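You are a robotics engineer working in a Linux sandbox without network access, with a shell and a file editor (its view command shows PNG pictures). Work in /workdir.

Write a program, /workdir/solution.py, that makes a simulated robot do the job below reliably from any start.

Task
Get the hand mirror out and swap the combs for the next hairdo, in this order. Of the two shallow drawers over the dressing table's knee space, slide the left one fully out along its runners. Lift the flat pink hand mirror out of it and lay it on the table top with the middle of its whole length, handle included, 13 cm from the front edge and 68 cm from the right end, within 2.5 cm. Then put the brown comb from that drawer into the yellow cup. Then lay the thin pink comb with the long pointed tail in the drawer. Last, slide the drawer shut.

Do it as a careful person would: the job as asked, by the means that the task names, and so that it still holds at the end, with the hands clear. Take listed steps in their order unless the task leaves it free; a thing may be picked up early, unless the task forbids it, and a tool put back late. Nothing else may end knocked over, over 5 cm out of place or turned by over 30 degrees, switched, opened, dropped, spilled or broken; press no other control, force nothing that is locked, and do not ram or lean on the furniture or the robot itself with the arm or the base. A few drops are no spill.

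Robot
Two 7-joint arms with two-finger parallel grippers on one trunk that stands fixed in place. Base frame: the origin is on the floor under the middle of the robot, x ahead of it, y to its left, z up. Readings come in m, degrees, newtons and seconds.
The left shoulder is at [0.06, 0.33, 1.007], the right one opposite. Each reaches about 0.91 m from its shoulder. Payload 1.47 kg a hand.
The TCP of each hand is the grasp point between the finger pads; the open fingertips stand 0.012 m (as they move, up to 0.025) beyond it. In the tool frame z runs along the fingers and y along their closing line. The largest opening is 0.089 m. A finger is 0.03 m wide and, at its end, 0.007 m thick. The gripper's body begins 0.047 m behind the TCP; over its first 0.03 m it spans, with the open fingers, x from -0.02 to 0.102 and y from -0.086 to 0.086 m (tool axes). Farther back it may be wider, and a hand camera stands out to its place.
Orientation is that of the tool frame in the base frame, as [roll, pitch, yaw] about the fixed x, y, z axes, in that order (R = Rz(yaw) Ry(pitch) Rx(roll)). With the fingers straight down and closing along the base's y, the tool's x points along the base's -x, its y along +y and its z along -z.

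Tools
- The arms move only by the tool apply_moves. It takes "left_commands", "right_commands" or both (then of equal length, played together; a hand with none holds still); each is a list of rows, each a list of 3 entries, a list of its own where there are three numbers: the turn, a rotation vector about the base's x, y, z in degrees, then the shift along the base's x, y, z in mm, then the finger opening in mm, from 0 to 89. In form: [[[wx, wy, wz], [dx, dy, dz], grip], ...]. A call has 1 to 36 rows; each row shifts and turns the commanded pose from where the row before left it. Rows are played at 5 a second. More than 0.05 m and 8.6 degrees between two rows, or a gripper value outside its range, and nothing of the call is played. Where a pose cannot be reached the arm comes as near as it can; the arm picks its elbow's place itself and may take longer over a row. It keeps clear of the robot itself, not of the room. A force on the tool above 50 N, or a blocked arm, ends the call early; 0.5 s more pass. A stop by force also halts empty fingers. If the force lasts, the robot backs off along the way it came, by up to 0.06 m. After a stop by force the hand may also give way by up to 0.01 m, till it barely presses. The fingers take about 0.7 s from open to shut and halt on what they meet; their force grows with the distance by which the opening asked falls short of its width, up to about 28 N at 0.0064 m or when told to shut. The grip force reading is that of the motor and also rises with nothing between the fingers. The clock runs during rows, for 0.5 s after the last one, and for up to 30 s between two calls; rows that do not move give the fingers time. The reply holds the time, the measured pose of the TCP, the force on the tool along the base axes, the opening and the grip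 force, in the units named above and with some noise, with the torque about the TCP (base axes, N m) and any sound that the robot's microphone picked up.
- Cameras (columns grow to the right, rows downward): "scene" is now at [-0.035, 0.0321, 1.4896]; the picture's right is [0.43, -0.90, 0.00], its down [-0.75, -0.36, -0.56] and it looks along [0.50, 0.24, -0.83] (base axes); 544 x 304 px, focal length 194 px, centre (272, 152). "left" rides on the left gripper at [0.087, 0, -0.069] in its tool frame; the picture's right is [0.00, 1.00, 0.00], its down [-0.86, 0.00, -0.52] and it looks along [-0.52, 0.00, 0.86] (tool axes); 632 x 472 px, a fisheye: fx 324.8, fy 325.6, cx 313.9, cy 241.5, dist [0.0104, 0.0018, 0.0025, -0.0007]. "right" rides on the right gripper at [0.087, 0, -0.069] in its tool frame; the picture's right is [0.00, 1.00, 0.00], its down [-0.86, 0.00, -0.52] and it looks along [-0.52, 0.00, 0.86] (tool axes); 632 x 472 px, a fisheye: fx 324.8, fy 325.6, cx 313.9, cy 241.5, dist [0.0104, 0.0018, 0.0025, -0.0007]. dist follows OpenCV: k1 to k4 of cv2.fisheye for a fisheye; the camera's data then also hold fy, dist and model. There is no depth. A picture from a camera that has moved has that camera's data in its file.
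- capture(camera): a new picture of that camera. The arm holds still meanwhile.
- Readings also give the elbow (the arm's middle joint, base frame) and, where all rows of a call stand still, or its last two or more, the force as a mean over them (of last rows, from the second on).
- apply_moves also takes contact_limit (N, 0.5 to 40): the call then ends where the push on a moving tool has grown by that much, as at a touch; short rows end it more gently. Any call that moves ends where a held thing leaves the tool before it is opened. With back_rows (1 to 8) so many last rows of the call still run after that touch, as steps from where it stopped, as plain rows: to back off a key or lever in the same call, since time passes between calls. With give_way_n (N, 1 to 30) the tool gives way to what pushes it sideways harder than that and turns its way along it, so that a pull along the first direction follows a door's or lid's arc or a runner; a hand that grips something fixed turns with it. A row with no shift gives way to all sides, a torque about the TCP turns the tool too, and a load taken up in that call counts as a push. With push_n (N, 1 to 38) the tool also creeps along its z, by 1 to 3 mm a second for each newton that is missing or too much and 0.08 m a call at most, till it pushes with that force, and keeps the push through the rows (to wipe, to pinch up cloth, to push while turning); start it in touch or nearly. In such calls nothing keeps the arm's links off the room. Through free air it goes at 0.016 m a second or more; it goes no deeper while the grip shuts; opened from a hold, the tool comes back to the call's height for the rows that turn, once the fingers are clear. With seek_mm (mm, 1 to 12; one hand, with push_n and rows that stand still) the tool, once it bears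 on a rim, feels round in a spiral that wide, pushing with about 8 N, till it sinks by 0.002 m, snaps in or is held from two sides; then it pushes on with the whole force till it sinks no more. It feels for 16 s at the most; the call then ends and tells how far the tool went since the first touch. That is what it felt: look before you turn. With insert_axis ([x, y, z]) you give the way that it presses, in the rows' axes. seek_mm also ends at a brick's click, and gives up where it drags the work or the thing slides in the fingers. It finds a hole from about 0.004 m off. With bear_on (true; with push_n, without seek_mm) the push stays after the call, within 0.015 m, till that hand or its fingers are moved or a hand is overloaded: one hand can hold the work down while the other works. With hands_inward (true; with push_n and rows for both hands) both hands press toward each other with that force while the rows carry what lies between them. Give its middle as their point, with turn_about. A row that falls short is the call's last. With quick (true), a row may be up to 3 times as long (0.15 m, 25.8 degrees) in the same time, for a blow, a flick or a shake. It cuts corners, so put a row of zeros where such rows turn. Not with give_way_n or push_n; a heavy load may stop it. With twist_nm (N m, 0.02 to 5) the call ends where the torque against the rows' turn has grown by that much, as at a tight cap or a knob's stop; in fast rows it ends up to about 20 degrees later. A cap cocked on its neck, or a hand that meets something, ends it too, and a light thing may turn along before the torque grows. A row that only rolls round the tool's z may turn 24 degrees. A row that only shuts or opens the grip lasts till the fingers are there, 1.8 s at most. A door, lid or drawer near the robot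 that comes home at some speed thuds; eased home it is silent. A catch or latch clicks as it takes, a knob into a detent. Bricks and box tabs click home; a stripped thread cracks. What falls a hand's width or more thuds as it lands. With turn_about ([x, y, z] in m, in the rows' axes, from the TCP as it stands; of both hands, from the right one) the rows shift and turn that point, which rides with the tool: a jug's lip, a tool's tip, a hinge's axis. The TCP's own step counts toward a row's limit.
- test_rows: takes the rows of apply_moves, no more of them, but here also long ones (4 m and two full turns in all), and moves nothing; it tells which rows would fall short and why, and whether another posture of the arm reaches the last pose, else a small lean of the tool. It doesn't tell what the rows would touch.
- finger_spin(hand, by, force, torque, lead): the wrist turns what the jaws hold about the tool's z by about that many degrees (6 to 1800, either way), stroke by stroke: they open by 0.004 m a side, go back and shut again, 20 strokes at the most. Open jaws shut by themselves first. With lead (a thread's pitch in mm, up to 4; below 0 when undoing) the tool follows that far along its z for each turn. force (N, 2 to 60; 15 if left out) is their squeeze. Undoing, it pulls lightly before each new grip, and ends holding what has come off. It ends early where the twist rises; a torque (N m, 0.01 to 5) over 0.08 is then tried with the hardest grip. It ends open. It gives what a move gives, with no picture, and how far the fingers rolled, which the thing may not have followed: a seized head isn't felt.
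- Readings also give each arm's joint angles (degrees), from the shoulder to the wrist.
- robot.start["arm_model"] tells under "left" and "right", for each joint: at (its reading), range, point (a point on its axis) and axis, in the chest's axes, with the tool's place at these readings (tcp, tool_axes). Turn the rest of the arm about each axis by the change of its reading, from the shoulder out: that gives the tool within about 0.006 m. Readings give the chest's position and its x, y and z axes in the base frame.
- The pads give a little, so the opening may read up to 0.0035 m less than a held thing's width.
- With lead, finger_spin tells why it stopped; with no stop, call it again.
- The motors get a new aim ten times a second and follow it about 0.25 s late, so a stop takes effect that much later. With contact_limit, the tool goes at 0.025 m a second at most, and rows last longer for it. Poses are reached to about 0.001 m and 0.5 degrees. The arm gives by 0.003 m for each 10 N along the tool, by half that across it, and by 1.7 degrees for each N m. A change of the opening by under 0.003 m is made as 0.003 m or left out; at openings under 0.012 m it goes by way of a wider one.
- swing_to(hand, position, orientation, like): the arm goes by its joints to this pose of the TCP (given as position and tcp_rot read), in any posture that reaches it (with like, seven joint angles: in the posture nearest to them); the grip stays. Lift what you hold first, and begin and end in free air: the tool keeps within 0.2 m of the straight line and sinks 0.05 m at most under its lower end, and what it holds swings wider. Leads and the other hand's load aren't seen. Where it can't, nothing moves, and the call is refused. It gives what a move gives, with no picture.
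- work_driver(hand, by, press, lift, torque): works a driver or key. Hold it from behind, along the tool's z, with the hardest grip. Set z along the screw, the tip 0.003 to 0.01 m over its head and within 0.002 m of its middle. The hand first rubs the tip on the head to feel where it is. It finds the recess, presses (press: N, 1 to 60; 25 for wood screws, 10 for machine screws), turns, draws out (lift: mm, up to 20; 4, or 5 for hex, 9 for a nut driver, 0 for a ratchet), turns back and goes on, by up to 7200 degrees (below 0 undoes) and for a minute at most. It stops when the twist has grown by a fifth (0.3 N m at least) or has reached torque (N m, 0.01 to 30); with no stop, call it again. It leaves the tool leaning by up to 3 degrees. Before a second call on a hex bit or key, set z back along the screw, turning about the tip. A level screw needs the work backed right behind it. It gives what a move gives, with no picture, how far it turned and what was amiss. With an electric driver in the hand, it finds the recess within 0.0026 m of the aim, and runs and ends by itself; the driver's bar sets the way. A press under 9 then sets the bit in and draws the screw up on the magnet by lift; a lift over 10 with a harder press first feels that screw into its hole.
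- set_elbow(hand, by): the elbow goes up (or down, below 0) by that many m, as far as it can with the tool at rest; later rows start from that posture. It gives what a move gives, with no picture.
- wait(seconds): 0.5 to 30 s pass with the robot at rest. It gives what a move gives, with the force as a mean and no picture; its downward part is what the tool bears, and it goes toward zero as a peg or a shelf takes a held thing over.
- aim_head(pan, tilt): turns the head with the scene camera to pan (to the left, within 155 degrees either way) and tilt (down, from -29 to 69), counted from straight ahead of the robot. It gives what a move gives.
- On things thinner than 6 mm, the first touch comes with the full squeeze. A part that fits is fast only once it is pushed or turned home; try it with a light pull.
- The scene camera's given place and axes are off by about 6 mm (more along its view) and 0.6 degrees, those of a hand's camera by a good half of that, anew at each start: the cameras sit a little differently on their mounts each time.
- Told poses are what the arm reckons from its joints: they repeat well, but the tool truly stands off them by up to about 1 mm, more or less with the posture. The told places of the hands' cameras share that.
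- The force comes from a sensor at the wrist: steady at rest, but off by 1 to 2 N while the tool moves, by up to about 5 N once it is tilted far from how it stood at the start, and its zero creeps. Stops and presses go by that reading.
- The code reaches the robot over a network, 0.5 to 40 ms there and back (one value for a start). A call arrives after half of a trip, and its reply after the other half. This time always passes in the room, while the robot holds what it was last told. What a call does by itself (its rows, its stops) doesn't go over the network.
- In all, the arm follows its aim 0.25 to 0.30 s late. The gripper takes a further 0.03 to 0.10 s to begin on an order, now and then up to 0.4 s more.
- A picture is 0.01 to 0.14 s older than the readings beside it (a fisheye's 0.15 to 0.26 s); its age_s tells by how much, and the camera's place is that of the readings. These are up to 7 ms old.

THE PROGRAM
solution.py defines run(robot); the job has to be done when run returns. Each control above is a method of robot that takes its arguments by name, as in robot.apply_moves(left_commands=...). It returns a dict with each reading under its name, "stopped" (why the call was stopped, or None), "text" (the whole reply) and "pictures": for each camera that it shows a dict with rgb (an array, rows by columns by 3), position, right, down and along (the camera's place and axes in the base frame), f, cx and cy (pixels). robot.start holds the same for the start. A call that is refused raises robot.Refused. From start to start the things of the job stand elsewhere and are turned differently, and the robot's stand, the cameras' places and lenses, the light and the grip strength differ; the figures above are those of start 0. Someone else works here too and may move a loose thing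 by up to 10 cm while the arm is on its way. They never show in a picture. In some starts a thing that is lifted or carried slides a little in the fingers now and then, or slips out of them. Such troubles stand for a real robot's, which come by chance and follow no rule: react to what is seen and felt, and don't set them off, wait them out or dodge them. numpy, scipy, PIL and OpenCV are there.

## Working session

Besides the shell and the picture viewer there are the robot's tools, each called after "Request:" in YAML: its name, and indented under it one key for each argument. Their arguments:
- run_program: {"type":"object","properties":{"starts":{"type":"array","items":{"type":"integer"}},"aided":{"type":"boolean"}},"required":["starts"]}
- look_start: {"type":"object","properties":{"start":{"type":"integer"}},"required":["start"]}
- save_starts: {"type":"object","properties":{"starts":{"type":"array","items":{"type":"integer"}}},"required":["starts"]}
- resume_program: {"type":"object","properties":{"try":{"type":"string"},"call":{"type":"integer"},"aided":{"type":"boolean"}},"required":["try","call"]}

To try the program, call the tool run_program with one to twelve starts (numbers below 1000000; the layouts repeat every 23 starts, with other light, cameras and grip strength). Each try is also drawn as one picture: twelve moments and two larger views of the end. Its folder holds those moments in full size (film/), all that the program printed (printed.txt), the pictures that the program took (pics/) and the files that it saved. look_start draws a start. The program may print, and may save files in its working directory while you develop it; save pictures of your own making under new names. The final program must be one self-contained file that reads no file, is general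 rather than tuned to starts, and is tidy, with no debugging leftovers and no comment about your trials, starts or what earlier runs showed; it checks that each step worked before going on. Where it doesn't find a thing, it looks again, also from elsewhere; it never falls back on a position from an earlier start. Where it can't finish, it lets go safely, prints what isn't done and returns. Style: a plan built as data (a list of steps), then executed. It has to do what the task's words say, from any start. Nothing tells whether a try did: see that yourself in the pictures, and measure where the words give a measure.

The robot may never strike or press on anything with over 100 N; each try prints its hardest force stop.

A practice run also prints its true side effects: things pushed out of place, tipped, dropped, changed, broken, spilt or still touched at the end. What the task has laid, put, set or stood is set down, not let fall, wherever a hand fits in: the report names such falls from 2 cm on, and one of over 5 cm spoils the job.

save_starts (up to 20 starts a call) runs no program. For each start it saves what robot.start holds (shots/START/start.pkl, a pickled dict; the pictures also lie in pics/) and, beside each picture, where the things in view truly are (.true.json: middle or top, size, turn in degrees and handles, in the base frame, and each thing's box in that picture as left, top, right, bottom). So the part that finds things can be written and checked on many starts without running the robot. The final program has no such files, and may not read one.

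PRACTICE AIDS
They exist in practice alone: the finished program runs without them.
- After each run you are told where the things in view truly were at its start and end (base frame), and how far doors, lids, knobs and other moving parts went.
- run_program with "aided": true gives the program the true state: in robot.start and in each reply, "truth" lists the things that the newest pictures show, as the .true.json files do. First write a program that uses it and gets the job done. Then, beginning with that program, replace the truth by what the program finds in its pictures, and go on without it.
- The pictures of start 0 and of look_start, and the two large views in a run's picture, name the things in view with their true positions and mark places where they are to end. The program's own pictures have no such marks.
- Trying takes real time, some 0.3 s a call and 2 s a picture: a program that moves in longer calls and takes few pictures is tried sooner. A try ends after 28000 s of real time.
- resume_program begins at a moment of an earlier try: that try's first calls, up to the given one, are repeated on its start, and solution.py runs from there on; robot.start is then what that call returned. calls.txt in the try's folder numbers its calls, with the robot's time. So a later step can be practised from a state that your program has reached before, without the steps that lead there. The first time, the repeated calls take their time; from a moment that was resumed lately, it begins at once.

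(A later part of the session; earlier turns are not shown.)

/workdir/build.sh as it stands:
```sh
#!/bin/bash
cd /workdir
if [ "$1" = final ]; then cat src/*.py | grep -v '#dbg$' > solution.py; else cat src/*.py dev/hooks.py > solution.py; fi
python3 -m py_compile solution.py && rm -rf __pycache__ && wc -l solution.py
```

Request:
run_program:
  starts: [1,17]
  aided: true

```text
start 1: the program ran to its end; ended at 556 s after 327 calls; force stops 0; side effects: none; picture: runs/033_start1/film.png
truly, at the start (base frame, m): left shallow drawer middle [0.764, 0.082, 0.665], slid to 0.0 (shut 0.0, open 0.32); dressing table front strip top [0.73, -0.3, 0.76], turned -90.0 degrees; plastic cup middle [0.749, 0.18, 0.81], turned 10.0 degrees; pink tail comb middle [0.65, 0.062, 0.762], turned -112.0 degrees; tablet power button middle [0.51, 0.423, 0.951], slid to -0.0 (shut 0.0, open 0.001); grey tablet middle [0.455, 0.425, 0.856], turned -40.0 degrees; tray release button middle [0.397, 0.322, 0.74], slid to -0.0 (shut 0.0, open 0.006); grey tablet stand middle [0.452, 0.421, 0.813], turned -40.0 degrees
truly, at the end (base frame, m): left shallow drawer middle [0.444, 0.082, 0.665], slid to 0.32 (shut 0.0, open 0.32); hand mirror middle [0.732, -0.197, 0.766], turned -60.0 degrees; dressing table front strip top [0.73, -0.3, 0.76], turned -90.0 degrees; comb middle [0.547, 0.115, 0.652], turned -47.0 degrees; plastic cup middle [0.749, 0.18, 0.81], turned 10.0 degrees; pink tail comb middle [0.65, 0.062, 0.762], turned -112.0 degrees; left shallow drawer tray top [0.502, 0.082, 0.65], turned -90.0 degrees; tablet power button middle [0.51, 0.423, 0.951], slid to -0.0 (shut 0.0, open 0.001); purple hair bobble middle [0.875, -0.13, 0.764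], turned -70.0 degrees; purple elastic middle [0.89, -0.125, 0.763]; right shallow drawer middle [0.764, -0.243, 0.665], slid to 0.0 (shut 0.0, open 0.32); yellow hair bobble middle [0.88, -0.065, 0.764], turned -105.0 degrees; yellow elastic middle [0.896, -0.069, 0.763]; grey tablet middle [0.455, 0.425, 0.856], turned -40.0 degrees; purple wide-tooth comb middle [0.886, -0.309, 0.762], turned -87.0 degrees; pink hair bobble middle [0.875, 0.0, 0.764], turned -80.0 degrees
truly, parts that move: left shallow drawer slides from 0 (shut) to 320 (open) mm: 0 at the start, 0 to 320 on the way, 320 at the end; tablet power button slides from 0 (shut) to 1 (open) mm: -0 at the start, -0 to -0 on the way, -0 at the end; tray release button slides from 0 (shut) to 6 (open) mm: -0 at the start, -0 to -0 on the way, -0 at the end; high chair tray slides from 0 (shut) to 70 (open) mm: 0 at the start, 0 to 0 on the way, 0 at the end; right little drawer slides from 0 (shut) to 52 (open) mm: 0 at the start, 0 to 0 on the way, 0 at the end; middle little drawer slides from 0 (shut) to 52 (open) mm: 0 at the start, 0 to 0 on the way, 0 at the end; right shallow drawer slides from 0 (shut) to 320 (open) mm: 0 at the start, 0 to 0 on the way, 0 at the end
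-0.02 0.0211 0 0 0.0211 [ 0.001 -0.004]
-0.015 0.0211 39 39 0.0211 [ 0.004 -0.006]
-0.017 the fingers did not come down on both sides of the hand mirr
-0.018 0.0218 26 26 0.0218 [ 0.003 -0.004]
-0.019 0.0211 24 24 0.0211 [ 0.003 -0.003]
-0.02 0.0208 0 0 0.0208 [ 0.002 -0.003]
-0.021 0.0208 0 0 0.0208 [ 0.002 -0.003]
-0.022 0.0208 0 0 0.0208 [ 0.002 -0.003]
-0.023 0.0208 0 0 0.0208 [ 0.001 -0.002]
-0.025 0.0211 43 46 0.0211 [ 0.001 -0.001]
-0.027 0.0218 45 48 0.0218 [ 0.002 -0.002]

start 17: the program ran to its end; ended at 562 s after 328 calls; force stops 0; side effects: none; picture: runs/033_start17/film.png
truly, at the start (base frame, m): left shallow drawer middle [0.764, 0.132, 0.665], slid to 0.0 (shut 0.0, open 0.32); dressing table front strip top [0.73, -0.25, 0.76], turned -90.0 degrees; plastic cup middle [0.793, 0.185, 0.81], turned 98.0 degrees; pink tail comb middle [0.657, 0.239, 0.762], turned -63.0 degrees; tablet power button middle [0.509, 0.473, 0.951], slid to -0.0 (shut 0.0, open 0.001); grey tablet middle [0.455, 0.475, 0.856], turned -39.0 degrees; tray release button middle [0.397, 0.372, 0.74], slid to -0.0 (shut 0.0, open 0.006); grey tablet stand middle [0.452, 0.471, 0.813], turned -39.0 degrees
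truly, at the end (base frame, m): left shallow drawer middle [0.444, 0.132, 0.665], slid to 0.32 (shut 0.0, open 0.32); hand mirror middle [0.732, -0.145, 0.766], turned -30.0 degrees; dressing table front strip top [0.73, -0.25, 0.76], turned -90.0 degrees; comb middle [0.541, 0.132, 0.652], turned -85.0 degrees; plastic cup middle [0.793, 0.185, 0.81], turned 98.0 degrees; pink tail comb middle [0.657, 0.239, 0.762], turned -63.0 degrees; left shallow drawer tray top [0.502, 0.132, 0.65], turned -90.0 degrees; tablet power button middle [0.509, 0.473, 0.951], slid to -0.0 (shut 0.0, open 0.001); purple hair bobble middle [0.875, -0.08, 0.764], turned -70.0 degrees; right shallow drawer middle [0.764, -0.193, 0.665], slid to 0.0 (shut 0.0, open 0.32); purple elastic middle [0.89, -0.074, 0.763]; yellow hair bobble middle [0.88, -0.015, 0.764], turned -105.0 degrees; grey tablet middle [0.455, 0.475, 0.856], turned -39.0 degrees; purple wide-tooth comb middle [0.886, -0.259, 0.762], turned -87.0 degrees; yellow elastic middle [0.896, -0.019, 0.763]; pink hair bobble middle [0.875, 0.05, 0.764], turned -80.0 degrees
truly, parts that move: left shallow drawer slides from 0 (shut) to 320 (open) mm: 0 at the start, 0 to 320 on the way, 320 at the end; tablet power button slides from 0 (shut) to 1 (open) mm: -0 at the start, -0 to -0 on the way, -0 at the end; tray release button slides from 0 (shut) to 6 (open) mm: -0 at the start, -0 to -0 on the way, -0 at the end; high chair tray slides from 0 (shut) to 70 (open) mm: 0 at the start, 0 to 0 on the way, 0 at the end; right little drawer slides from 0 (shut) to 52 (open) mm: 0 at the start, 0 to 0 on the way, 0 at the end; middle little drawer slides from 0 (shut) to 52 (open) mm: 0 at the start, 0 to 0 on the way, 0 at the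 end; right shallow drawer slides from 0 (shut) to 320 (open) mm: 0 at the start, 0 to 0 on the way, 0 at the end
-0.02 0.0207 0 0 0.0207 [ 0.002 -0.003]
-0.015 0.0217 40 40 0.0217 [ 0.001 -0.001]
-0.017 0.0217 36 36 0.0217 [ 0.001 -0.   ]
-0.018 0.0217 27 27 0.0217 [ 0.    -0.001]
-0.019 0.0217 20 20 0.0217 [ 0.002 -0.001]
-0.02 0.0213 16 16 0.0213 [ 0.002 -0.001]
-0.021 0.0207 0 0 0.0207 [ 0.001 -0.002]
-0.022 0.0207 0 0 0.0207 [ 0.001 -0.001]
-0.023 0.0213 42 48 0.0213 [ 0.002 -0.   ]
-0.025 0.0217 44 47 0.0217 [0.001 0.001]
-0.027 0.0217 44 47 0.0217 [0.001 0.001]
```

```bash
cd /workdir; grep -n "laid\|touch \|in hand" runs/033_start1/log.txt | cut -c1-170 | head -14; n=$(grep -n "touch " runs/033_start1/log.txt | sed -n 5p | cut -d: -f1); sed -n "$((n-7)),$((n+1))p" runs/033_start1/log.txt | cut -c1-260
```

```text
14:  table by touch [0.5987 0.08   0.    ] 0.3
45:  table by touch [0.5987 0.0831 0.    ] 0.3
75:  touch True [ 0.0001  0.0001  0.0007  0.0998 -0.2     0.1   ]
82:  in hand 0.0000 0.0 like 0.87 before 0.0 0.87
87:  laid stopped in row 5 (right hand): the force on the tool changed by as much as was asked; the commanded pose now lies on the row's line, as far along as the tool go
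107:  touch True [ 0.0006  0.0003  0.0005 -0.1    -0.      0.1   ]
114:  in hand 0.0050 -20.0 like 0.63 before 0.0 0.45
119:  laid stopped in row 5 (right hand): the force on the tool changed by as much as was asked; the commanded pose now lies on the row's line, as far along as the tool g
138:  touch True [-0.      0.0002  0.0127  0.2    -0.     -0.3   ]
157:  touch True [0.0004 0.0003 0.0004 0.1    0.     0.    ]
164:  in hand 0.0008 -20.8 like 0.80 before 0.0 0.45
169:  laid stopped in row 5 (right hand): the force on the tool changed by as much as was asked; the commanded pose now lies on the row's line, as far along as the tool g
189:  touch True [-0.0001 -0.      0.0004  0.1     0.      0.    ]
196:  in hand 0.0008 -19.2 like 0.81 before 0.0 0.46
105 capture left | hand mirror [ 0.1339 -0.2848  0.766 ] -60.0 0 | comb [-0.0515  0.0321  0.652 ] -47.0 0 | pink tail comb [ 0.0512 -0.0214  0.762 ] -112.0 0 | plastic cup [0.1508 0.0961 0.81  ] 10.0 0
  cup [0.1515 0.0935] 0.87 0.00
107 capture right | hand mirror [ 0.1339 -0.2848  0.766 ] -60.0 0 | comb [-0.0515  0.0321  0.652 ] -47.0 0 | pink tail comb [ 0.0512 -0.0214  0.762 ] -112.0 0 | plastic cup [0.1508 0.0961 0.81  ] 10.0 0
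  find hand mirror [ 0.1333 -0.2817  0.766 ] -60.0 likeness 0.87 contrast 0.85
  action Grasp right [  0.1248  -0.267    0.7839 -60.       0.       0.    ] Pinch(along=-0.017, across=0.0, width=0.022, heading=0, lean=0, cost=0.0) None
108 apply r t191.3 [ 0.1253 -0.2671  0.8195] [-60.   0.  -0.] F [0.0, -0.1, 0.3] o 0.0381 0.0 q [12, 52, 1, 63, -1, 65, 72] ez 1.15   
109 apply r t193.1 [ 0.1247 -0.2668  0.7966] [-60.  -0.  -0.] F [-0.3, -0.1, 1.0] o 0.0381 0.1 q [12, 54, 1, 64, -1, 62, 72] ez 1.14 {'contact_limit': 3} stopped in row 6 (right hand): the force on the tool changed by as much as was asked; the commanded pose n
  touch True [-0.      0.0002  0.0127  0.2    -0.     -0.3   ]
111 apply r t195.5 [ 0.1244 -0.2667  0.8367] [-60.   0.  -0.] F [0.0, 0.2, -0.2] o 0.0381 0.0 q [12, 51, 0, 63, -1, 67, 72] ez 1.15   
```

```bash
cd /workdir && sed -n 140,152p runs/033_start1/log.txt | grep capture | cut -c1-120; grep -B2 "  laid" runs/033_start1/log.txt runs/033_start17/log.txt | grep "18}" | sed -E 's/.* F (\[[^]]*\]).*18\}(.{0,20}).*/\1 \2/' | tr '\n' ' '
```

```text
116 capture left | hand mirror [ 0.1251 -0.2338  0.766 ] -60.0 0 | comb [-0.0515  0.0321  0.652 ] -47.0 0 | pink tail co
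121 capture left | hand mirror [ 0.1251 -0.2338  0.766 ] -60.0 0 | comb [-0.0515  0.0321  0.652 ] -47.0 0 | pink tail co
123 capture right | hand mirror [ 0.1251 -0.2338  0.766 ] -60.0 0 | comb [-0.0515  0.0321  0.652 ] -47.0 0 | pink tail c
[-0.3, 0.2, -1.2]    [-0.4, 0.7, -0.3]    [-0.7, 0.4, -0.4]    [-0.6, 0.7, -0.3]    [0.1, -0.4, 1.0]    [0.2, -0.4, 1.4]    [-0.3, 0.6, -0.3]    [-0.1, 0.3, -0.9]    [0.2, 0.3, -0.1]    [0.0, 0.3, -0.2]    [0.1, -0.6, 1.6]    [-0.3, 0.4, 0.2]    [0.3, -0.1, 0.2]    [0.3, 0.3, 1.8]    [0.3, -0.6, -1.3]    [0.2, 0.1, -1.4]    [1.0, -0.8, 2.0]    [-0.2, -0.2, -0.5]    [0.6, -0.6, 0.0]    [0.4, -0.6, 0.3]    [0.4, -0.5, 0.0]    
```

```bash
cd /workdir && ./build.sh
```

```text
1443 solution.py
```

Request:
run_program:
  starts: [10,20,61,62,65,49]
  aided: true

```text
start 10: the program ran to its end; ended at 310 s after 174 calls; force stops 0; side effects: none; picture: runs/034_start10/film.png
truly, at the start (base frame, m): left shallow drawer middle [0.814, 0.082, 0.665], slid to 0.0 (shut 0.0, open 0.32); dressing table front strip top [0.78, -0.3, 0.76], turned -90.0 degrees; plastic cup middle [0.75, 0.007, 0.81], turned -3.0 degrees; pink tail comb middle [0.724, 0.235, 0.762], turned 45.0 degrees; tablet power button middle [0.56, 0.423, 0.951], slid to -0.0 (shut 0.0, open 0.001); grey tablet middle [0.505, 0.425, 0.856], turned -40.0 degrees
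truly, at the end (base frame, m): left shallow drawer middle [0.814, 0.082, 0.665], slid to 0.0 (shut 0.0, open 0.32); hand mirror middle [0.779, -0.199, 0.766], turned -30.0 degrees; dressing table front strip top [0.78, -0.3, 0.76], turned -90.0 degrees; comb middle [0.765, 0.018, 0.846], turned 35.0 degrees; plastic cup middle [0.75, 0.007, 0.81], turned -3.0 degrees; pink tail comb middle [0.825, 0.082, 0.652], turned 59.0 degrees; grey tablet middle [0.505, 0.425, 0.856], turned -40.0 degrees; grey tablet stand middle [0.502, 0.421, 0.813], turned -40.0 degrees; white teddy bear middle [0.821, 0.535, 0.816]; pink silk peony middle [0.91, 0.63, 0.937], turned -63.0 degrees; high chair tray middle [0.449, 0.478, 0.741], slid to 0.0 (shut 0.0, open 0.07); cream heart pot middle [0.935, 0.608, 0.914], turned -90.0 degrees; tray release button middle [0.447, 0.322, 0.74], slid to -0.0 (shut 0.0, open 0.006); right little drawer middle [0.926, 0.535, 0.806], slid to 0.0 (shut 0.0, open 0.052); purple wide-tooth comb middle [0.936, -0.309, 0.762], turned -87.0 degrees; middle little drawer middle [0.926, 0.621, 0.806], slid to 0.0 (shut 0.0, open 0.052)
truly, parts that move: left shallow drawer slides from 0 (shut) to 320 (open) mm: 0 at the start, 0 to 320 on the way, 0 at the end; tablet power button slides from 0 (shut) to 1 (open) mm: -0 at the start, -0 to -0 on the way, -0 at the end; high chair tray slides from 0 (shut) to 70 (open) mm: 0 at the start, 0 to 0 on the way, 0 at the end; tray release button slides from 0 (shut) to 6 (open) mm: -0 at the start, -0 to -0 on the way, -0 at the end; right little drawer slides from 0 (shut) to 52 (open) mm: 0 at the start, 0 to 0 on the way, 0 at the end; middle little drawer slides from 0 (shut) to 52 (open) mm: 0 at the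 start, 0 to 0 on the way, 0 at the end; right shallow drawer slides from 0 (shut) to 320 (open) mm: 0 at the start, 0 to 0 on the way, 0 at the end; clip box lid turns from 0 (shut) to 105 (open) degrees: -0 at the start, -0 to -0 on the way, -0 at the end
The job is done.

start 20: the program ran to its end; ended at 279 s after 163 calls; force stops 0; side effects: none; picture: runs/034_start20/film.png
truly, at the start (base frame, m): left shallow drawer middle [0.764, 0.032, 0.665], slid to 0.0 (shut 0.0, open 0.32); dressing table front strip top [0.73, -0.35, 0.76], turned -90.0 degrees; plastic cup middle [0.727, -0.051, 0.81], turned 41.0 degrees; pink tail comb middle [0.718, 0.116, 0.762], turned 118.0 degrees; tablet power button middle [0.51, 0.373, 0.951], slid to -0.0 (shut 0.0, open 0.001); grey tablet middle [0.455, 0.375, 0.856], turned -40.0 degrees; grey tablet stand middle [0.452, 0.371, 0.813], turned -40.0 degrees; tray release button middle [0.397, 0.272, 0.74], slid to -0.0 (shut 0.0, open 0.006); high chair tray middle [0.399, 0.428, 0.741], slid to 0.0 (shut 0.0, open 0.07)
truly, at the end (base frame, m): left shallow drawer middle [0.764, 0.032, 0.665], slid to 0.0 (shut 0.0, open 0.32); hand mirror middle [0.731, -0.248, 0.766], turned -60.0 degrees; dressing table front strip top [0.73, -0.35, 0.76], turned -90.0 degrees; comb middle [0.744, -0.044, 0.846], turned 25.0 degrees; plastic cup middle [0.727, -0.052, 0.81], turned 40.0 degrees; pink tail comb middle [0.794, 0.035, 0.652], turned 90.0 degrees; grey tablet middle [0.455, 0.375, 0.856], turned -40.0 degrees; grey tablet stand middle [0.452, 0.371, 0.813], turned -40.0 degrees; white teddy bear middle [0.771, 0.485, 0.816]; pink silk peony middle [0.86, 0.58, 0.937], turned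 -63.0 degrees; high chair tray middle [0.399, 0.428, 0.741], slid to 0.0 (shut 0.0, open 0.07); tray release button middle [0.397, 0.272, 0.74], slid to -0.0 (shut 0.0, open 0.006); cream heart pot middle [0.885, 0.558, 0.914], turned -90.0 degrees; right little drawer middle [0.876, 0.485, 0.806], slid to 0.0 (shut 0.0, open 0.052); purple wide-tooth comb middle [0.886, -0.359, 0.762], turned -87.0 degrees; middle little drawer middle [0.876, 0.571, 0.806], slid to 0.0 (shut 0.0, open 0.052)
truly, parts that move: left shallow drawer slides from 0 (shut) to 320 (open) mm: 0 at the start, 0 to 320 on the way, 0 at the end; tablet power button slides from 0 (shut) to 1 (open) mm: -0 at the start, -0 to -0 on the way, -0 at the end; tray release button slides from 0 (shut) to 6 (open) mm: -0 at the start, -0 to -0 on the way, -0 at the end; high chair tray slides from 0 (shut) to 70 (open) mm: 0 at the start, 0 to 0 on the way, 0 at the end; right little drawer slides from 0 (shut) to 52 (open) mm: 0 at the start, 0 to 0 on the way, 0 at the end; middle little drawer slides from 0 (shut) to 52 (open) mm: 0 at the start, 0 to 0 on the way, 0 at the end; right shallow drawer slides from 0 (shut) to 320 (open) mm: 0 at the start, 0 to 0 on the way, 0 at the end; clip box lid turns from 0 (shut) to 105 (open) degrees: -0 at the start, -0 to -0 on the way, -0 at the end
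The job is done.

start 61: the program ran to its end; ended at 285 s after 164 calls; force stops 0; side effects: none; picture: runs/034_start61/film.png
truly, at the start (base frame, m): left shallow drawer middle [0.814, 0.082, 0.665], slid to 0.0 (shut 0.0, open 0.32); dressing table front strip top [0.78, -0.3, 0.76], turned -90.0 degrees; plastic cup middle [0.692, -0.021, 0.81], turned -132.0 degrees; pink tail comb middle [0.779, 0.237, 0.762], turned 140.0 degrees; tablet power button middle [0.56, 0.423, 0.951], slid to -0.0 (shut 0.0, open 0.001); grey tablet middle [0.505, 0.425, 0.856], turned -40.0 degrees; tray release button middle [0.447, 0.322, 0.74], slid to -0.0 (shut 0.0, open 0.006); grey tablet stand middle [0.502, 0.421, 0.813], turned -40.0 degrees; high chair tray middle [0.449, 0.478, 0.741], slid to 0.0 (shut 0.0, open 0.07)
truly, at the end (base frame, m): left shallow drawer middle [0.814, 0.082, 0.665], slid to 0.0 (shut 0.0, open 0.32); hand mirror middle [0.779, -0.197, 0.766], turned -30.0 degrees; dressing table front strip top [0.78, -0.3, 0.76], turned -90.0 degrees; comb middle [0.709, -0.012, 0.846], turned -152.0 degrees; plastic cup middle [0.692, -0.021, 0.81], turned -132.0 degrees; pink tail comb middle [0.843, 0.084, 0.652], turned 90.0 degrees; grey tablet middle [0.505, 0.425, 0.856], turned -40.0 degrees; grey tablet stand middle [0.502, 0.421, 0.813], turned -40.0 degrees; white teddy bear middle [0.821, 0.535, 0.816]; pink silk peony middle [0.91, 0.63, 0.937], turned -63.0 degrees; high chair tray middle [0.449, 0.478, 0.741], slid to 0.0 (shut 0.0, open 0.07); cream heart pot middle [0.935, 0.608, 0.914], turned -90.0 degrees; tray release button middle [0.447, 0.322, 0.74], slid to -0.0 (shut 0.0, open 0.006);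 right little drawer middle [0.926, 0.535, 0.806], slid to 0.0 (shut 0.0, open 0.052); purple wide-tooth comb middle [0.936, -0.309, 0.762], turned -87.0 degrees; middle little drawer middle [0.926, 0.621, 0.806], slid to 0.0 (shut 0.0, open 0.052)
truly, parts that move: left shallow drawer slides from 0 (shut) to 320 (open) mm: 0 at the start, 0 to 320 on the way, 0 at the end; tablet power button slides from 0 (shut) to 1 (open) mm: -0 at the start, -0 to -0 on the way, -0 at the end; tray release button slides from 0 (shut) to 6 (open) mm: -0 at the start, -0 to -0 on the way, -0 at the end; high chair tray slides from 0 (shut) to 70 (open) mm: 0 at the start, 0 to 0 on the way, 0 at the end; right little drawer slides from 0 (shut) to 52 (open) mm: 0 at the start, 0 to 0 on the way, 0 at the end; middle little drawer slides from 0 (shut) to 52 (open) mm: 0 at the start, 0 to 0 on the way, 0 at the end; right shallow drawer slides from 0 (shut) to 320 (open) mm: 0 at the start, 0 to 0 on the way, 0 at the end; clip box lid turns from 0 (shut) to 105 (open) degrees: -0 at the start, -0 to -0 on the way, -0 at the end
The job is done.

start 62: the program ran to its end; ended at 287 s after 165 calls; force stops 0; side effects: none; picture: runs/034_start62/film.png
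truly, at the start (base frame, m): left shallow drawer middle [0.764, 0.082, 0.665], slid to 0.0 (shut 0.0, open 0.32); dressing table front strip top [0.73, -0.3, 0.76], turned -90.0 degrees; plastic cup middle [0.652, -0.017, 0.81], turned -29.0 degrees; pink tail comb middle [0.707, 0.141, 0.762], turned -49.0 degrees; tablet power button middle [0.51, 0.423, 0.951], slid to -0.0 (shut 0.0, open 0.001); grey tablet middle [0.455, 0.425, 0.856], turned -40.0 degrees; tray release button middle [0.397, 0.322, 0.74], slid to -0.0 (shut 0.0, open 0.006); grey tablet stand middle [0.452, 0.421, 0.813], turned -40.0 degrees; high chair tray middle [0.399, 0.478, 0.741], slid to 0.0 (shut 0.0, open 0.07)
truly, at the end (base frame, m): left shallow drawer middle [0.764, 0.082, 0.665], slid to 0.0 (shut 0.0, open 0.32); hand mirror middle [0.731, -0.199, 0.766], turned -60.0 degrees; dressing table front strip top [0.73, -0.3, 0.76], turned -90.0 degrees; comb middle [0.668, -0.007, 0.846], turned -147.0 degrees; plastic cup middle [0.652, -0.017, 0.81], turned -30.0 degrees; pink tail comb middle [0.775, 0.081, 0.652], turned -60.0 degrees; grey tablet middle [0.455, 0.425, 0.856], turned -40.0 degrees; grey tablet stand middle [0.452, 0.421, 0.813], turned -40.0 degrees; white teddy bear middle [0.771, 0.535, 0.816]; pink silk peony middle [0.86, 0.63, 0.937], turned -63.0 degrees; high chair tray middle [0.399, 0.478, 0.741], slid to 0.0 (shut 0.0, open 0.07); tray release button middle [0.397, 0.322, 0.74], slid to -0.0 (shut 0.0, open 0.006); cream heart pot middle [0.885, 0.608, 0.914], turned -90.0 degrees; right little drawer middle [0.876, 0.535, 0.806], slid to 0.0 (shut 0.0, open 0.052); purple wide-tooth comb middle [0.886, -0.309, 0.762], turned -87.0 degrees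; middle little drawer middle [0.876, 0.621, 0.806], slid to 0.0 (shut 0.0, open 0.052)
truly, parts that move: left shallow drawer slides from 0 (shut) to 320 (open) mm: 0 at the start, 0 to 320 on the way, 0 at the end; tablet power button slides from 0 (shut) to 1 (open) mm: -0 at the start, -0 to -0 on the way, -0 at the end; tray release button slides from 0 (shut) to 6 (open) mm: -0 at the start, -0 to -0 on the way, -0 at the end; high chair tray slides from 0 (shut) to 70 (open) mm: 0 at the start, 0 to 0 on the way, 0 at the end; right little drawer slides from 0 (shut) to 52 (open) mm: 0 at the start, 0 to 0 on the way, 0 at the end; middle little drawer slides from 0 (shut) to 52 (open) mm: 0 at the start, 0 to 0 on the way, 0 at the end; right shallow drawer slides from 0 (shut) to 320 (open) mm: 0 at the start, 0 to 0 on the way, 0 at the end; pink claw clip jaw turns from 0 (shut) to 58 (open) degrees: -0 at the start, -0 to -0 on the way, -0 at the end
The job is done.

start 65: the program ran to its end; ended at 296 s after 166 calls; force stops 0; side effects: none; picture: runs/034_start65/film.png
truly, at the start (base frame, m): left shallow drawer middle [0.764, 0.132, 0.665], slid to 0.0 (shut 0.0, open 0.32); dressing table front strip top [0.73, -0.25, 0.76], turned -90.0 degrees; plastic cup middle [0.753, 0.165, 0.81], turned -89.0 degrees; pink tail comb middle [0.647, 0.197, 0.762], turned -95.0 degrees; tablet power button middle [0.51, 0.473, 0.951], slid to -0.0 (shut 0.0, open 0.001); grey tablet middle [0.455, 0.475, 0.856], turned -40.0 degrees; tray release button middle [0.397, 0.372, 0.74], slid to -0.0 (shut 0.0, open 0.006)
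truly, at the end (base frame, m): left shallow drawer middle [0.764, 0.132, 0.665], slid to 0.0 (shut 0.0, open 0.32); hand mirror middle [0.729, -0.151, 0.766], turned -60.0 degrees; dressing table front strip top [0.73, -0.25, 0.76], turned -90.0 degrees; comb middle [0.768, 0.175, 0.846], turned 33.0 degrees; plastic cup middle [0.753, 0.165, 0.81], turned -89.0 degrees; pink tail comb middle [0.775, 0.13, 0.652], turned -60.0 degrees; grey tablet middle [0.455, 0.475, 0.856], turned -40.0 degrees; grey tablet stand middle [0.452, 0.471, 0.813], turned -40.0 degrees; white teddy bear middle [0.771, 0.585, 0.816]; pink silk peony middle [0.86, 0.68, 0.937], turned -63.0 degrees; high chair tray middle [0.399, 0.528, 0.741], slid to 0.0 (shut 0.0, open 0.07); cream heart pot middle [0.885, 0.658, 0.914], turned -90.0 degrees; tray release button middle [0.397, 0.372, 0.74], slid to -0.0 (shut 0.0, open 0.006); right little drawer middle [0.876, 0.585, 0.806], slid to 0.0 (shut 0.0, open 0.052); purple wide-tooth comb middle [0.886, -0.259, 0.762], turned -87.0 degrees; middle little drawer middle [0.876, 0.671, 0.806], slid to 0.0 (shut 0.0, open 0.052)
truly, parts that move: left shallow drawer slides from 0 (shut) to 320 (open) mm: 0 at the start, 0 to 320 on the way, 0 at the end; tablet power button slides from 0 (shut) to 1 (open) mm: -0 at the start, -0 to -0 on the way, -0 at the end; tray release button slides from 0 (shut) to 6 (open) mm: -0 at the start, -0 to -0 on the way, -0 at the end; high chair tray slides from 0 (shut) to 70 (open) mm: 0 at the start, 0 to 0 on the way, 0 at the end; right little drawer slides from 0 (shut) to 52 (open) mm: 0 at the start, 0 to 0 on the way, 0 at the end; middle little drawer slides from 0 (shut) to 52 (open) mm: 0 at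 the start, 0 to 0 on the way, 0 at the end; right shallow drawer slides from 0 (shut) to 320 (open) mm: 0 at the start, 0 to 0 on the way, 0 at the end; spray trigger turns from 0 (shut) to 18 (open) degrees: -0 at the start, -0 to -0 on the way, -0 at the end
The job is done.

start 49: the program ran to its end; ended at 344 s after 202 calls; force stops 0; side effects: none; picture: runs/034_start49/film.png
truly, at the start (base frame, m): left shallow drawer middle [0.764, 0.082, 0.665], slid to 0.0 (shut 0.0, open 0.32); dressing table front strip top [0.73, -0.3, 0.76], turned -90.0 degrees; plastic cup middle [0.704, 0.007, 0.81], turned 145.0 degrees; pink tail comb middle [0.693, 0.197, 0.762], turned -30.0 degrees; tablet power button middle [0.51, 0.423, 0.951], slid to -0.0 (shut 0.0, open 0.001); grey tablet middle [0.455, 0.425, 0.856], turned -40.0 degrees; grey tablet stand middle [0.452, 0.421, 0.813], turned -40.0 degrees; tray release button middle [0.397, 0.322, 0.74], slid to -0.0 (shut 0.0, open 0.006); high chair tray middle [0.399, 0.478, 0.741], slid to 0.0 (shut 0.0, open 0.07)
truly, at the end (base frame, m): left shallow drawer middle [0.764, 0.082, 0.665], slid to 0.0 (shut 0.0, open 0.32); hand mirror middle [0.73, -0.198, 0.766], turned -60.0 degrees; dressing table front strip top [0.73, -0.3, 0.76], turned -90.0 degrees; comb middle [0.72, 0.016, 0.846], turned -151.0 degrees; plastic cup middle [0.704, 0.007, 0.81], turned 145.0 degrees; pink tail comb middle [0.774, 0.08, 0.652], turned -60.0 degrees; grey tablet middle [0.455, 0.425, 0.856], turned -40.0 degrees; grey tablet stand middle [0.452, 0.421, 0.813], turned -40.0 degrees; white teddy bear middle [0.771, 0.535, 0.816]; pink silk peony middle [0.86, 0.63, 0.937], turned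 -63.0 degrees; high chair tray middle [0.399, 0.478, 0.741], slid to 0.0 (shut 0.0, open 0.07); cream heart pot middle [0.885, 0.608, 0.914], turned -90.0 degrees; tray release button middle [0.397, 0.322, 0.74], slid to -0.0 (shut 0.0, open 0.006); right little drawer middle [0.876, 0.535, 0.806], slid to 0.0 (shut 0.0, open 0.052); purple wide-tooth comb middle [0.886, -0.309, 0.762], turned -87.0 degrees; middle little drawer middle [0.876, 0.621, 0.806], slid to 0.0 (shut 0.0, open 0.052)
truly, parts that move: left shallow drawer slides from 0 (shut) to 320 (open) mm: 0 at the start, 0 to 320 on the way, 0 at the end; tablet power button slides from 0 (shut) to 1 (open) mm: -0 at the start, -0 to -0 on the way, -0 at the end; tray release button slides from 0 (shut) to 6 (open) mm: -0 at the start, -0 to -0 on the way, -0 at the end; high chair tray slides from 0 (shut) to 70 (open) mm: 0 at the start, 0 to 0 on the way, 0 at the end; right little drawer slides from 0 (shut) to 52 (open) mm: 0 at the start, 0 to 0 on the way, 0 at the end; middle little drawer slides from 0 (shut) to 52 (open) mm: 0 at the start, 0 to 0 on the way, 0 at the end; right shallow drawer slides from 0 (shut) to 320 (open) mm: 0 at the start, 0 to 0 on the way, 0 at the end
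Trying to lay the hand mirror on the table top: stopped in row 8 (right hand): the held thing left the tool; the commanded pose is now the measured one.
The job is done.
```

```bash
cd /workdir; cp -r src src_034; ./H 034_start{10,20,61,62,65,49}; for r in runs/034_*; do echo $r $(grep -h "yellow beside\|dipped\|mouth" $r/log.txt | cut -c1-70 | tr '\n' ' '); done; ./L 034_start49 "STEP lay the hand" 170 | grep -B5 -A1 "left the tool" | cut -c1-200
```

```text
034_start10
   A a-0.02 h0 l0 56 r o0.0219 f20.9 z0.6754 Fz2.7 held 21.8 ok z0.7884
   A a0.053 h0 l17 102 r o0.0399 f20.4 z0.6776 Fz2.8 held 20.1 ok z0.9195
   A a-0.024 h0 l16 137 l o0.0092 f21.0 z0.7877 Fz2.8 held 11.5 ok z0.6782
034_start20
   A a-0.02 h0 l0 57 r o0.0211 f19.7 z0.675 Fz3.3 held 20.4 ok z0.7884
   A a-0.053 h180 l17 91 r o0.0401 f19.5 z0.6774 Fz2.5 held 20.2 ok z0.9156
   A a-0.024 h180 l24 126 l o0.0091 f20.4 z0.7887 Fz2.5 held 11.5 ok z0.6788
034_start61
   A a-0.02 h0 l0 47 r o0.0218 f21.0 z0.6762 Fz2.4 held 21.5 ok z0.7885
   A a-0.053 h180 l17 92 r o0.04 f20.5 z0.679 Fz2.3 held 20.3 ok z0.9181
   A a-0.024 h180 l16 127 l o0.0093 f21.2 z0.7884 Fz2.6 held 12 ok z0.6784
034_start62
   A a-0.02 h0 l0 48 r o0.0211 f22.8 z0.6754 Fz4.3 held 21.6 ok z0.7871
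   A a0.053 h0 l17 93 r o0.04 f23.1 z0.6773 Fz2.3 held 21.3 ok z0.9143
   A a-0.024 h0 l16 128 l o0.0097 f22.5 z0.7879 Fz2.5 held 11.6 ok z0.678
034_start65
   A a-0.02 h0 l0 48 r o0.0208 f20.6 z0.6756 Fz2.0 held 20.3 ok z0.787
   A a-0.053 h180 l17 94 r o0.04 f20.6 z0.6777 Fz1.8 held 19.6 ok z0.9151
   A a-0.04 h0 l24 129 l o0.008 f21.0 z0.7868 Fz2.4 held 11.8 ok z0.6773
034_start49
   A a-0.02 h0 l0 57 r o0.0215 f24.3 z0.675 Fz2.4 held 2 LOST z0.7413
   A a-0.02 h0 l0 84 r o0.0222 f24.0 z0.675 Fz3.0 held 20.6 ok z0.7866
   A a0.053 h0 l17 130 r o0.0402 f23.8 z0.6779 Fz2.6 held 20.1 ok z0.9159
   A a-0.024 h0 l16 165 l o0.0094 f24.2 z0.7884 Fz2.2 held 12 ok z0.6786
runs/034_start10 dipped True [ 0.0002 0.0003 0.0045 0.1067 -0.3 0.0397] yellow beside the comb 0.9505314 1297.0 mouth 0.7817037 mouth 0.44788444
runs/034_start20 dipped True [ 0.0003 -0.0004 -0.0032 0.1688 0.2931 -0.2779] yellow beside the comb 0.9458915 1940.0 mouth 0.8834043 mouth 0.460054
runs/034_start49 dipped True [-0.0004 0.0004 0.0009 -0.0774 0.0989 0.19 ] yellow beside the comb 0.9711004 1218.0 mouth 0.8489054 mouth 0.5254205
runs/034_start61 dipped True [ 0.0002 0.0005 0.003 -0.3002 0.3955 0.3973] yellow beside the comb 0.99405885 2496.0 mouth 0.8093258 mouth 0.5589031
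runs/034_start62 dipped True [-0. -0.0004 -0.0003 0.2152 -0.2036 -0.3424] yellow beside the comb 0.99326044 2292.0 mouth 0.7544863 mouth 0.5388371
runs/034_start65 dipped True [ 0.0003 0. 0.0002 -0.2108 -0.0003 0.1039] yellow beside the comb 0.9576098 1502.0 mouth 0.8813118 mouth 0.4370924
55 r t101.3 [-0.1887 0.0206 0.6741] [-89. -0. -0.] F [-0.1, 0.3, 0.3] o 0.0378 0.1 q [84, 53, -36, 102, 47, 40, 111] ez 1.15 lim3 TOUCH6
 touch True [-0.0002 0.0006 0.0002 0.1 -0. -0. ]
56 r t102.1 [-0.1887 0.0206 0.6741] [-89. -0. -0.] F [0.0, 0.2, 0.0] o 0.0378 0.1 q [84, 53, -36, 102, 47, 40, 111] ez 1.15 
57 r t103.0 [-0.188 0.0207 0.675 ] [-89. -0. -0.] F [1.2, 0.4, 2.4] o 0.0215 24.3 q [84, 53, -36, 102, 47, 40, 111] ez 1.15 
58 r t105.0 [-0.189 0.0194 0.7413] [-89. 0. -0.] F [-0.2, -0.5, -0.3] o 0.0 18.3 q [88, 45, -41, 105, 41, 46, 114] ez 1.19 stopped in row 8 (right hand): the held thing l
SETBACK lay the hand mirror on the table top stopped in row 8 (right hand): the held thing left the tool; the commanded pose is now the measured one
60 r t106.9 [-0.189 0.0194 0.7415] [-89. -0. -0.] F [-0.1, 0.0, 0.2] o 0.014 0.1 q [88, 45, -41, 106, 41, 46, 114] ez 1.19 
```

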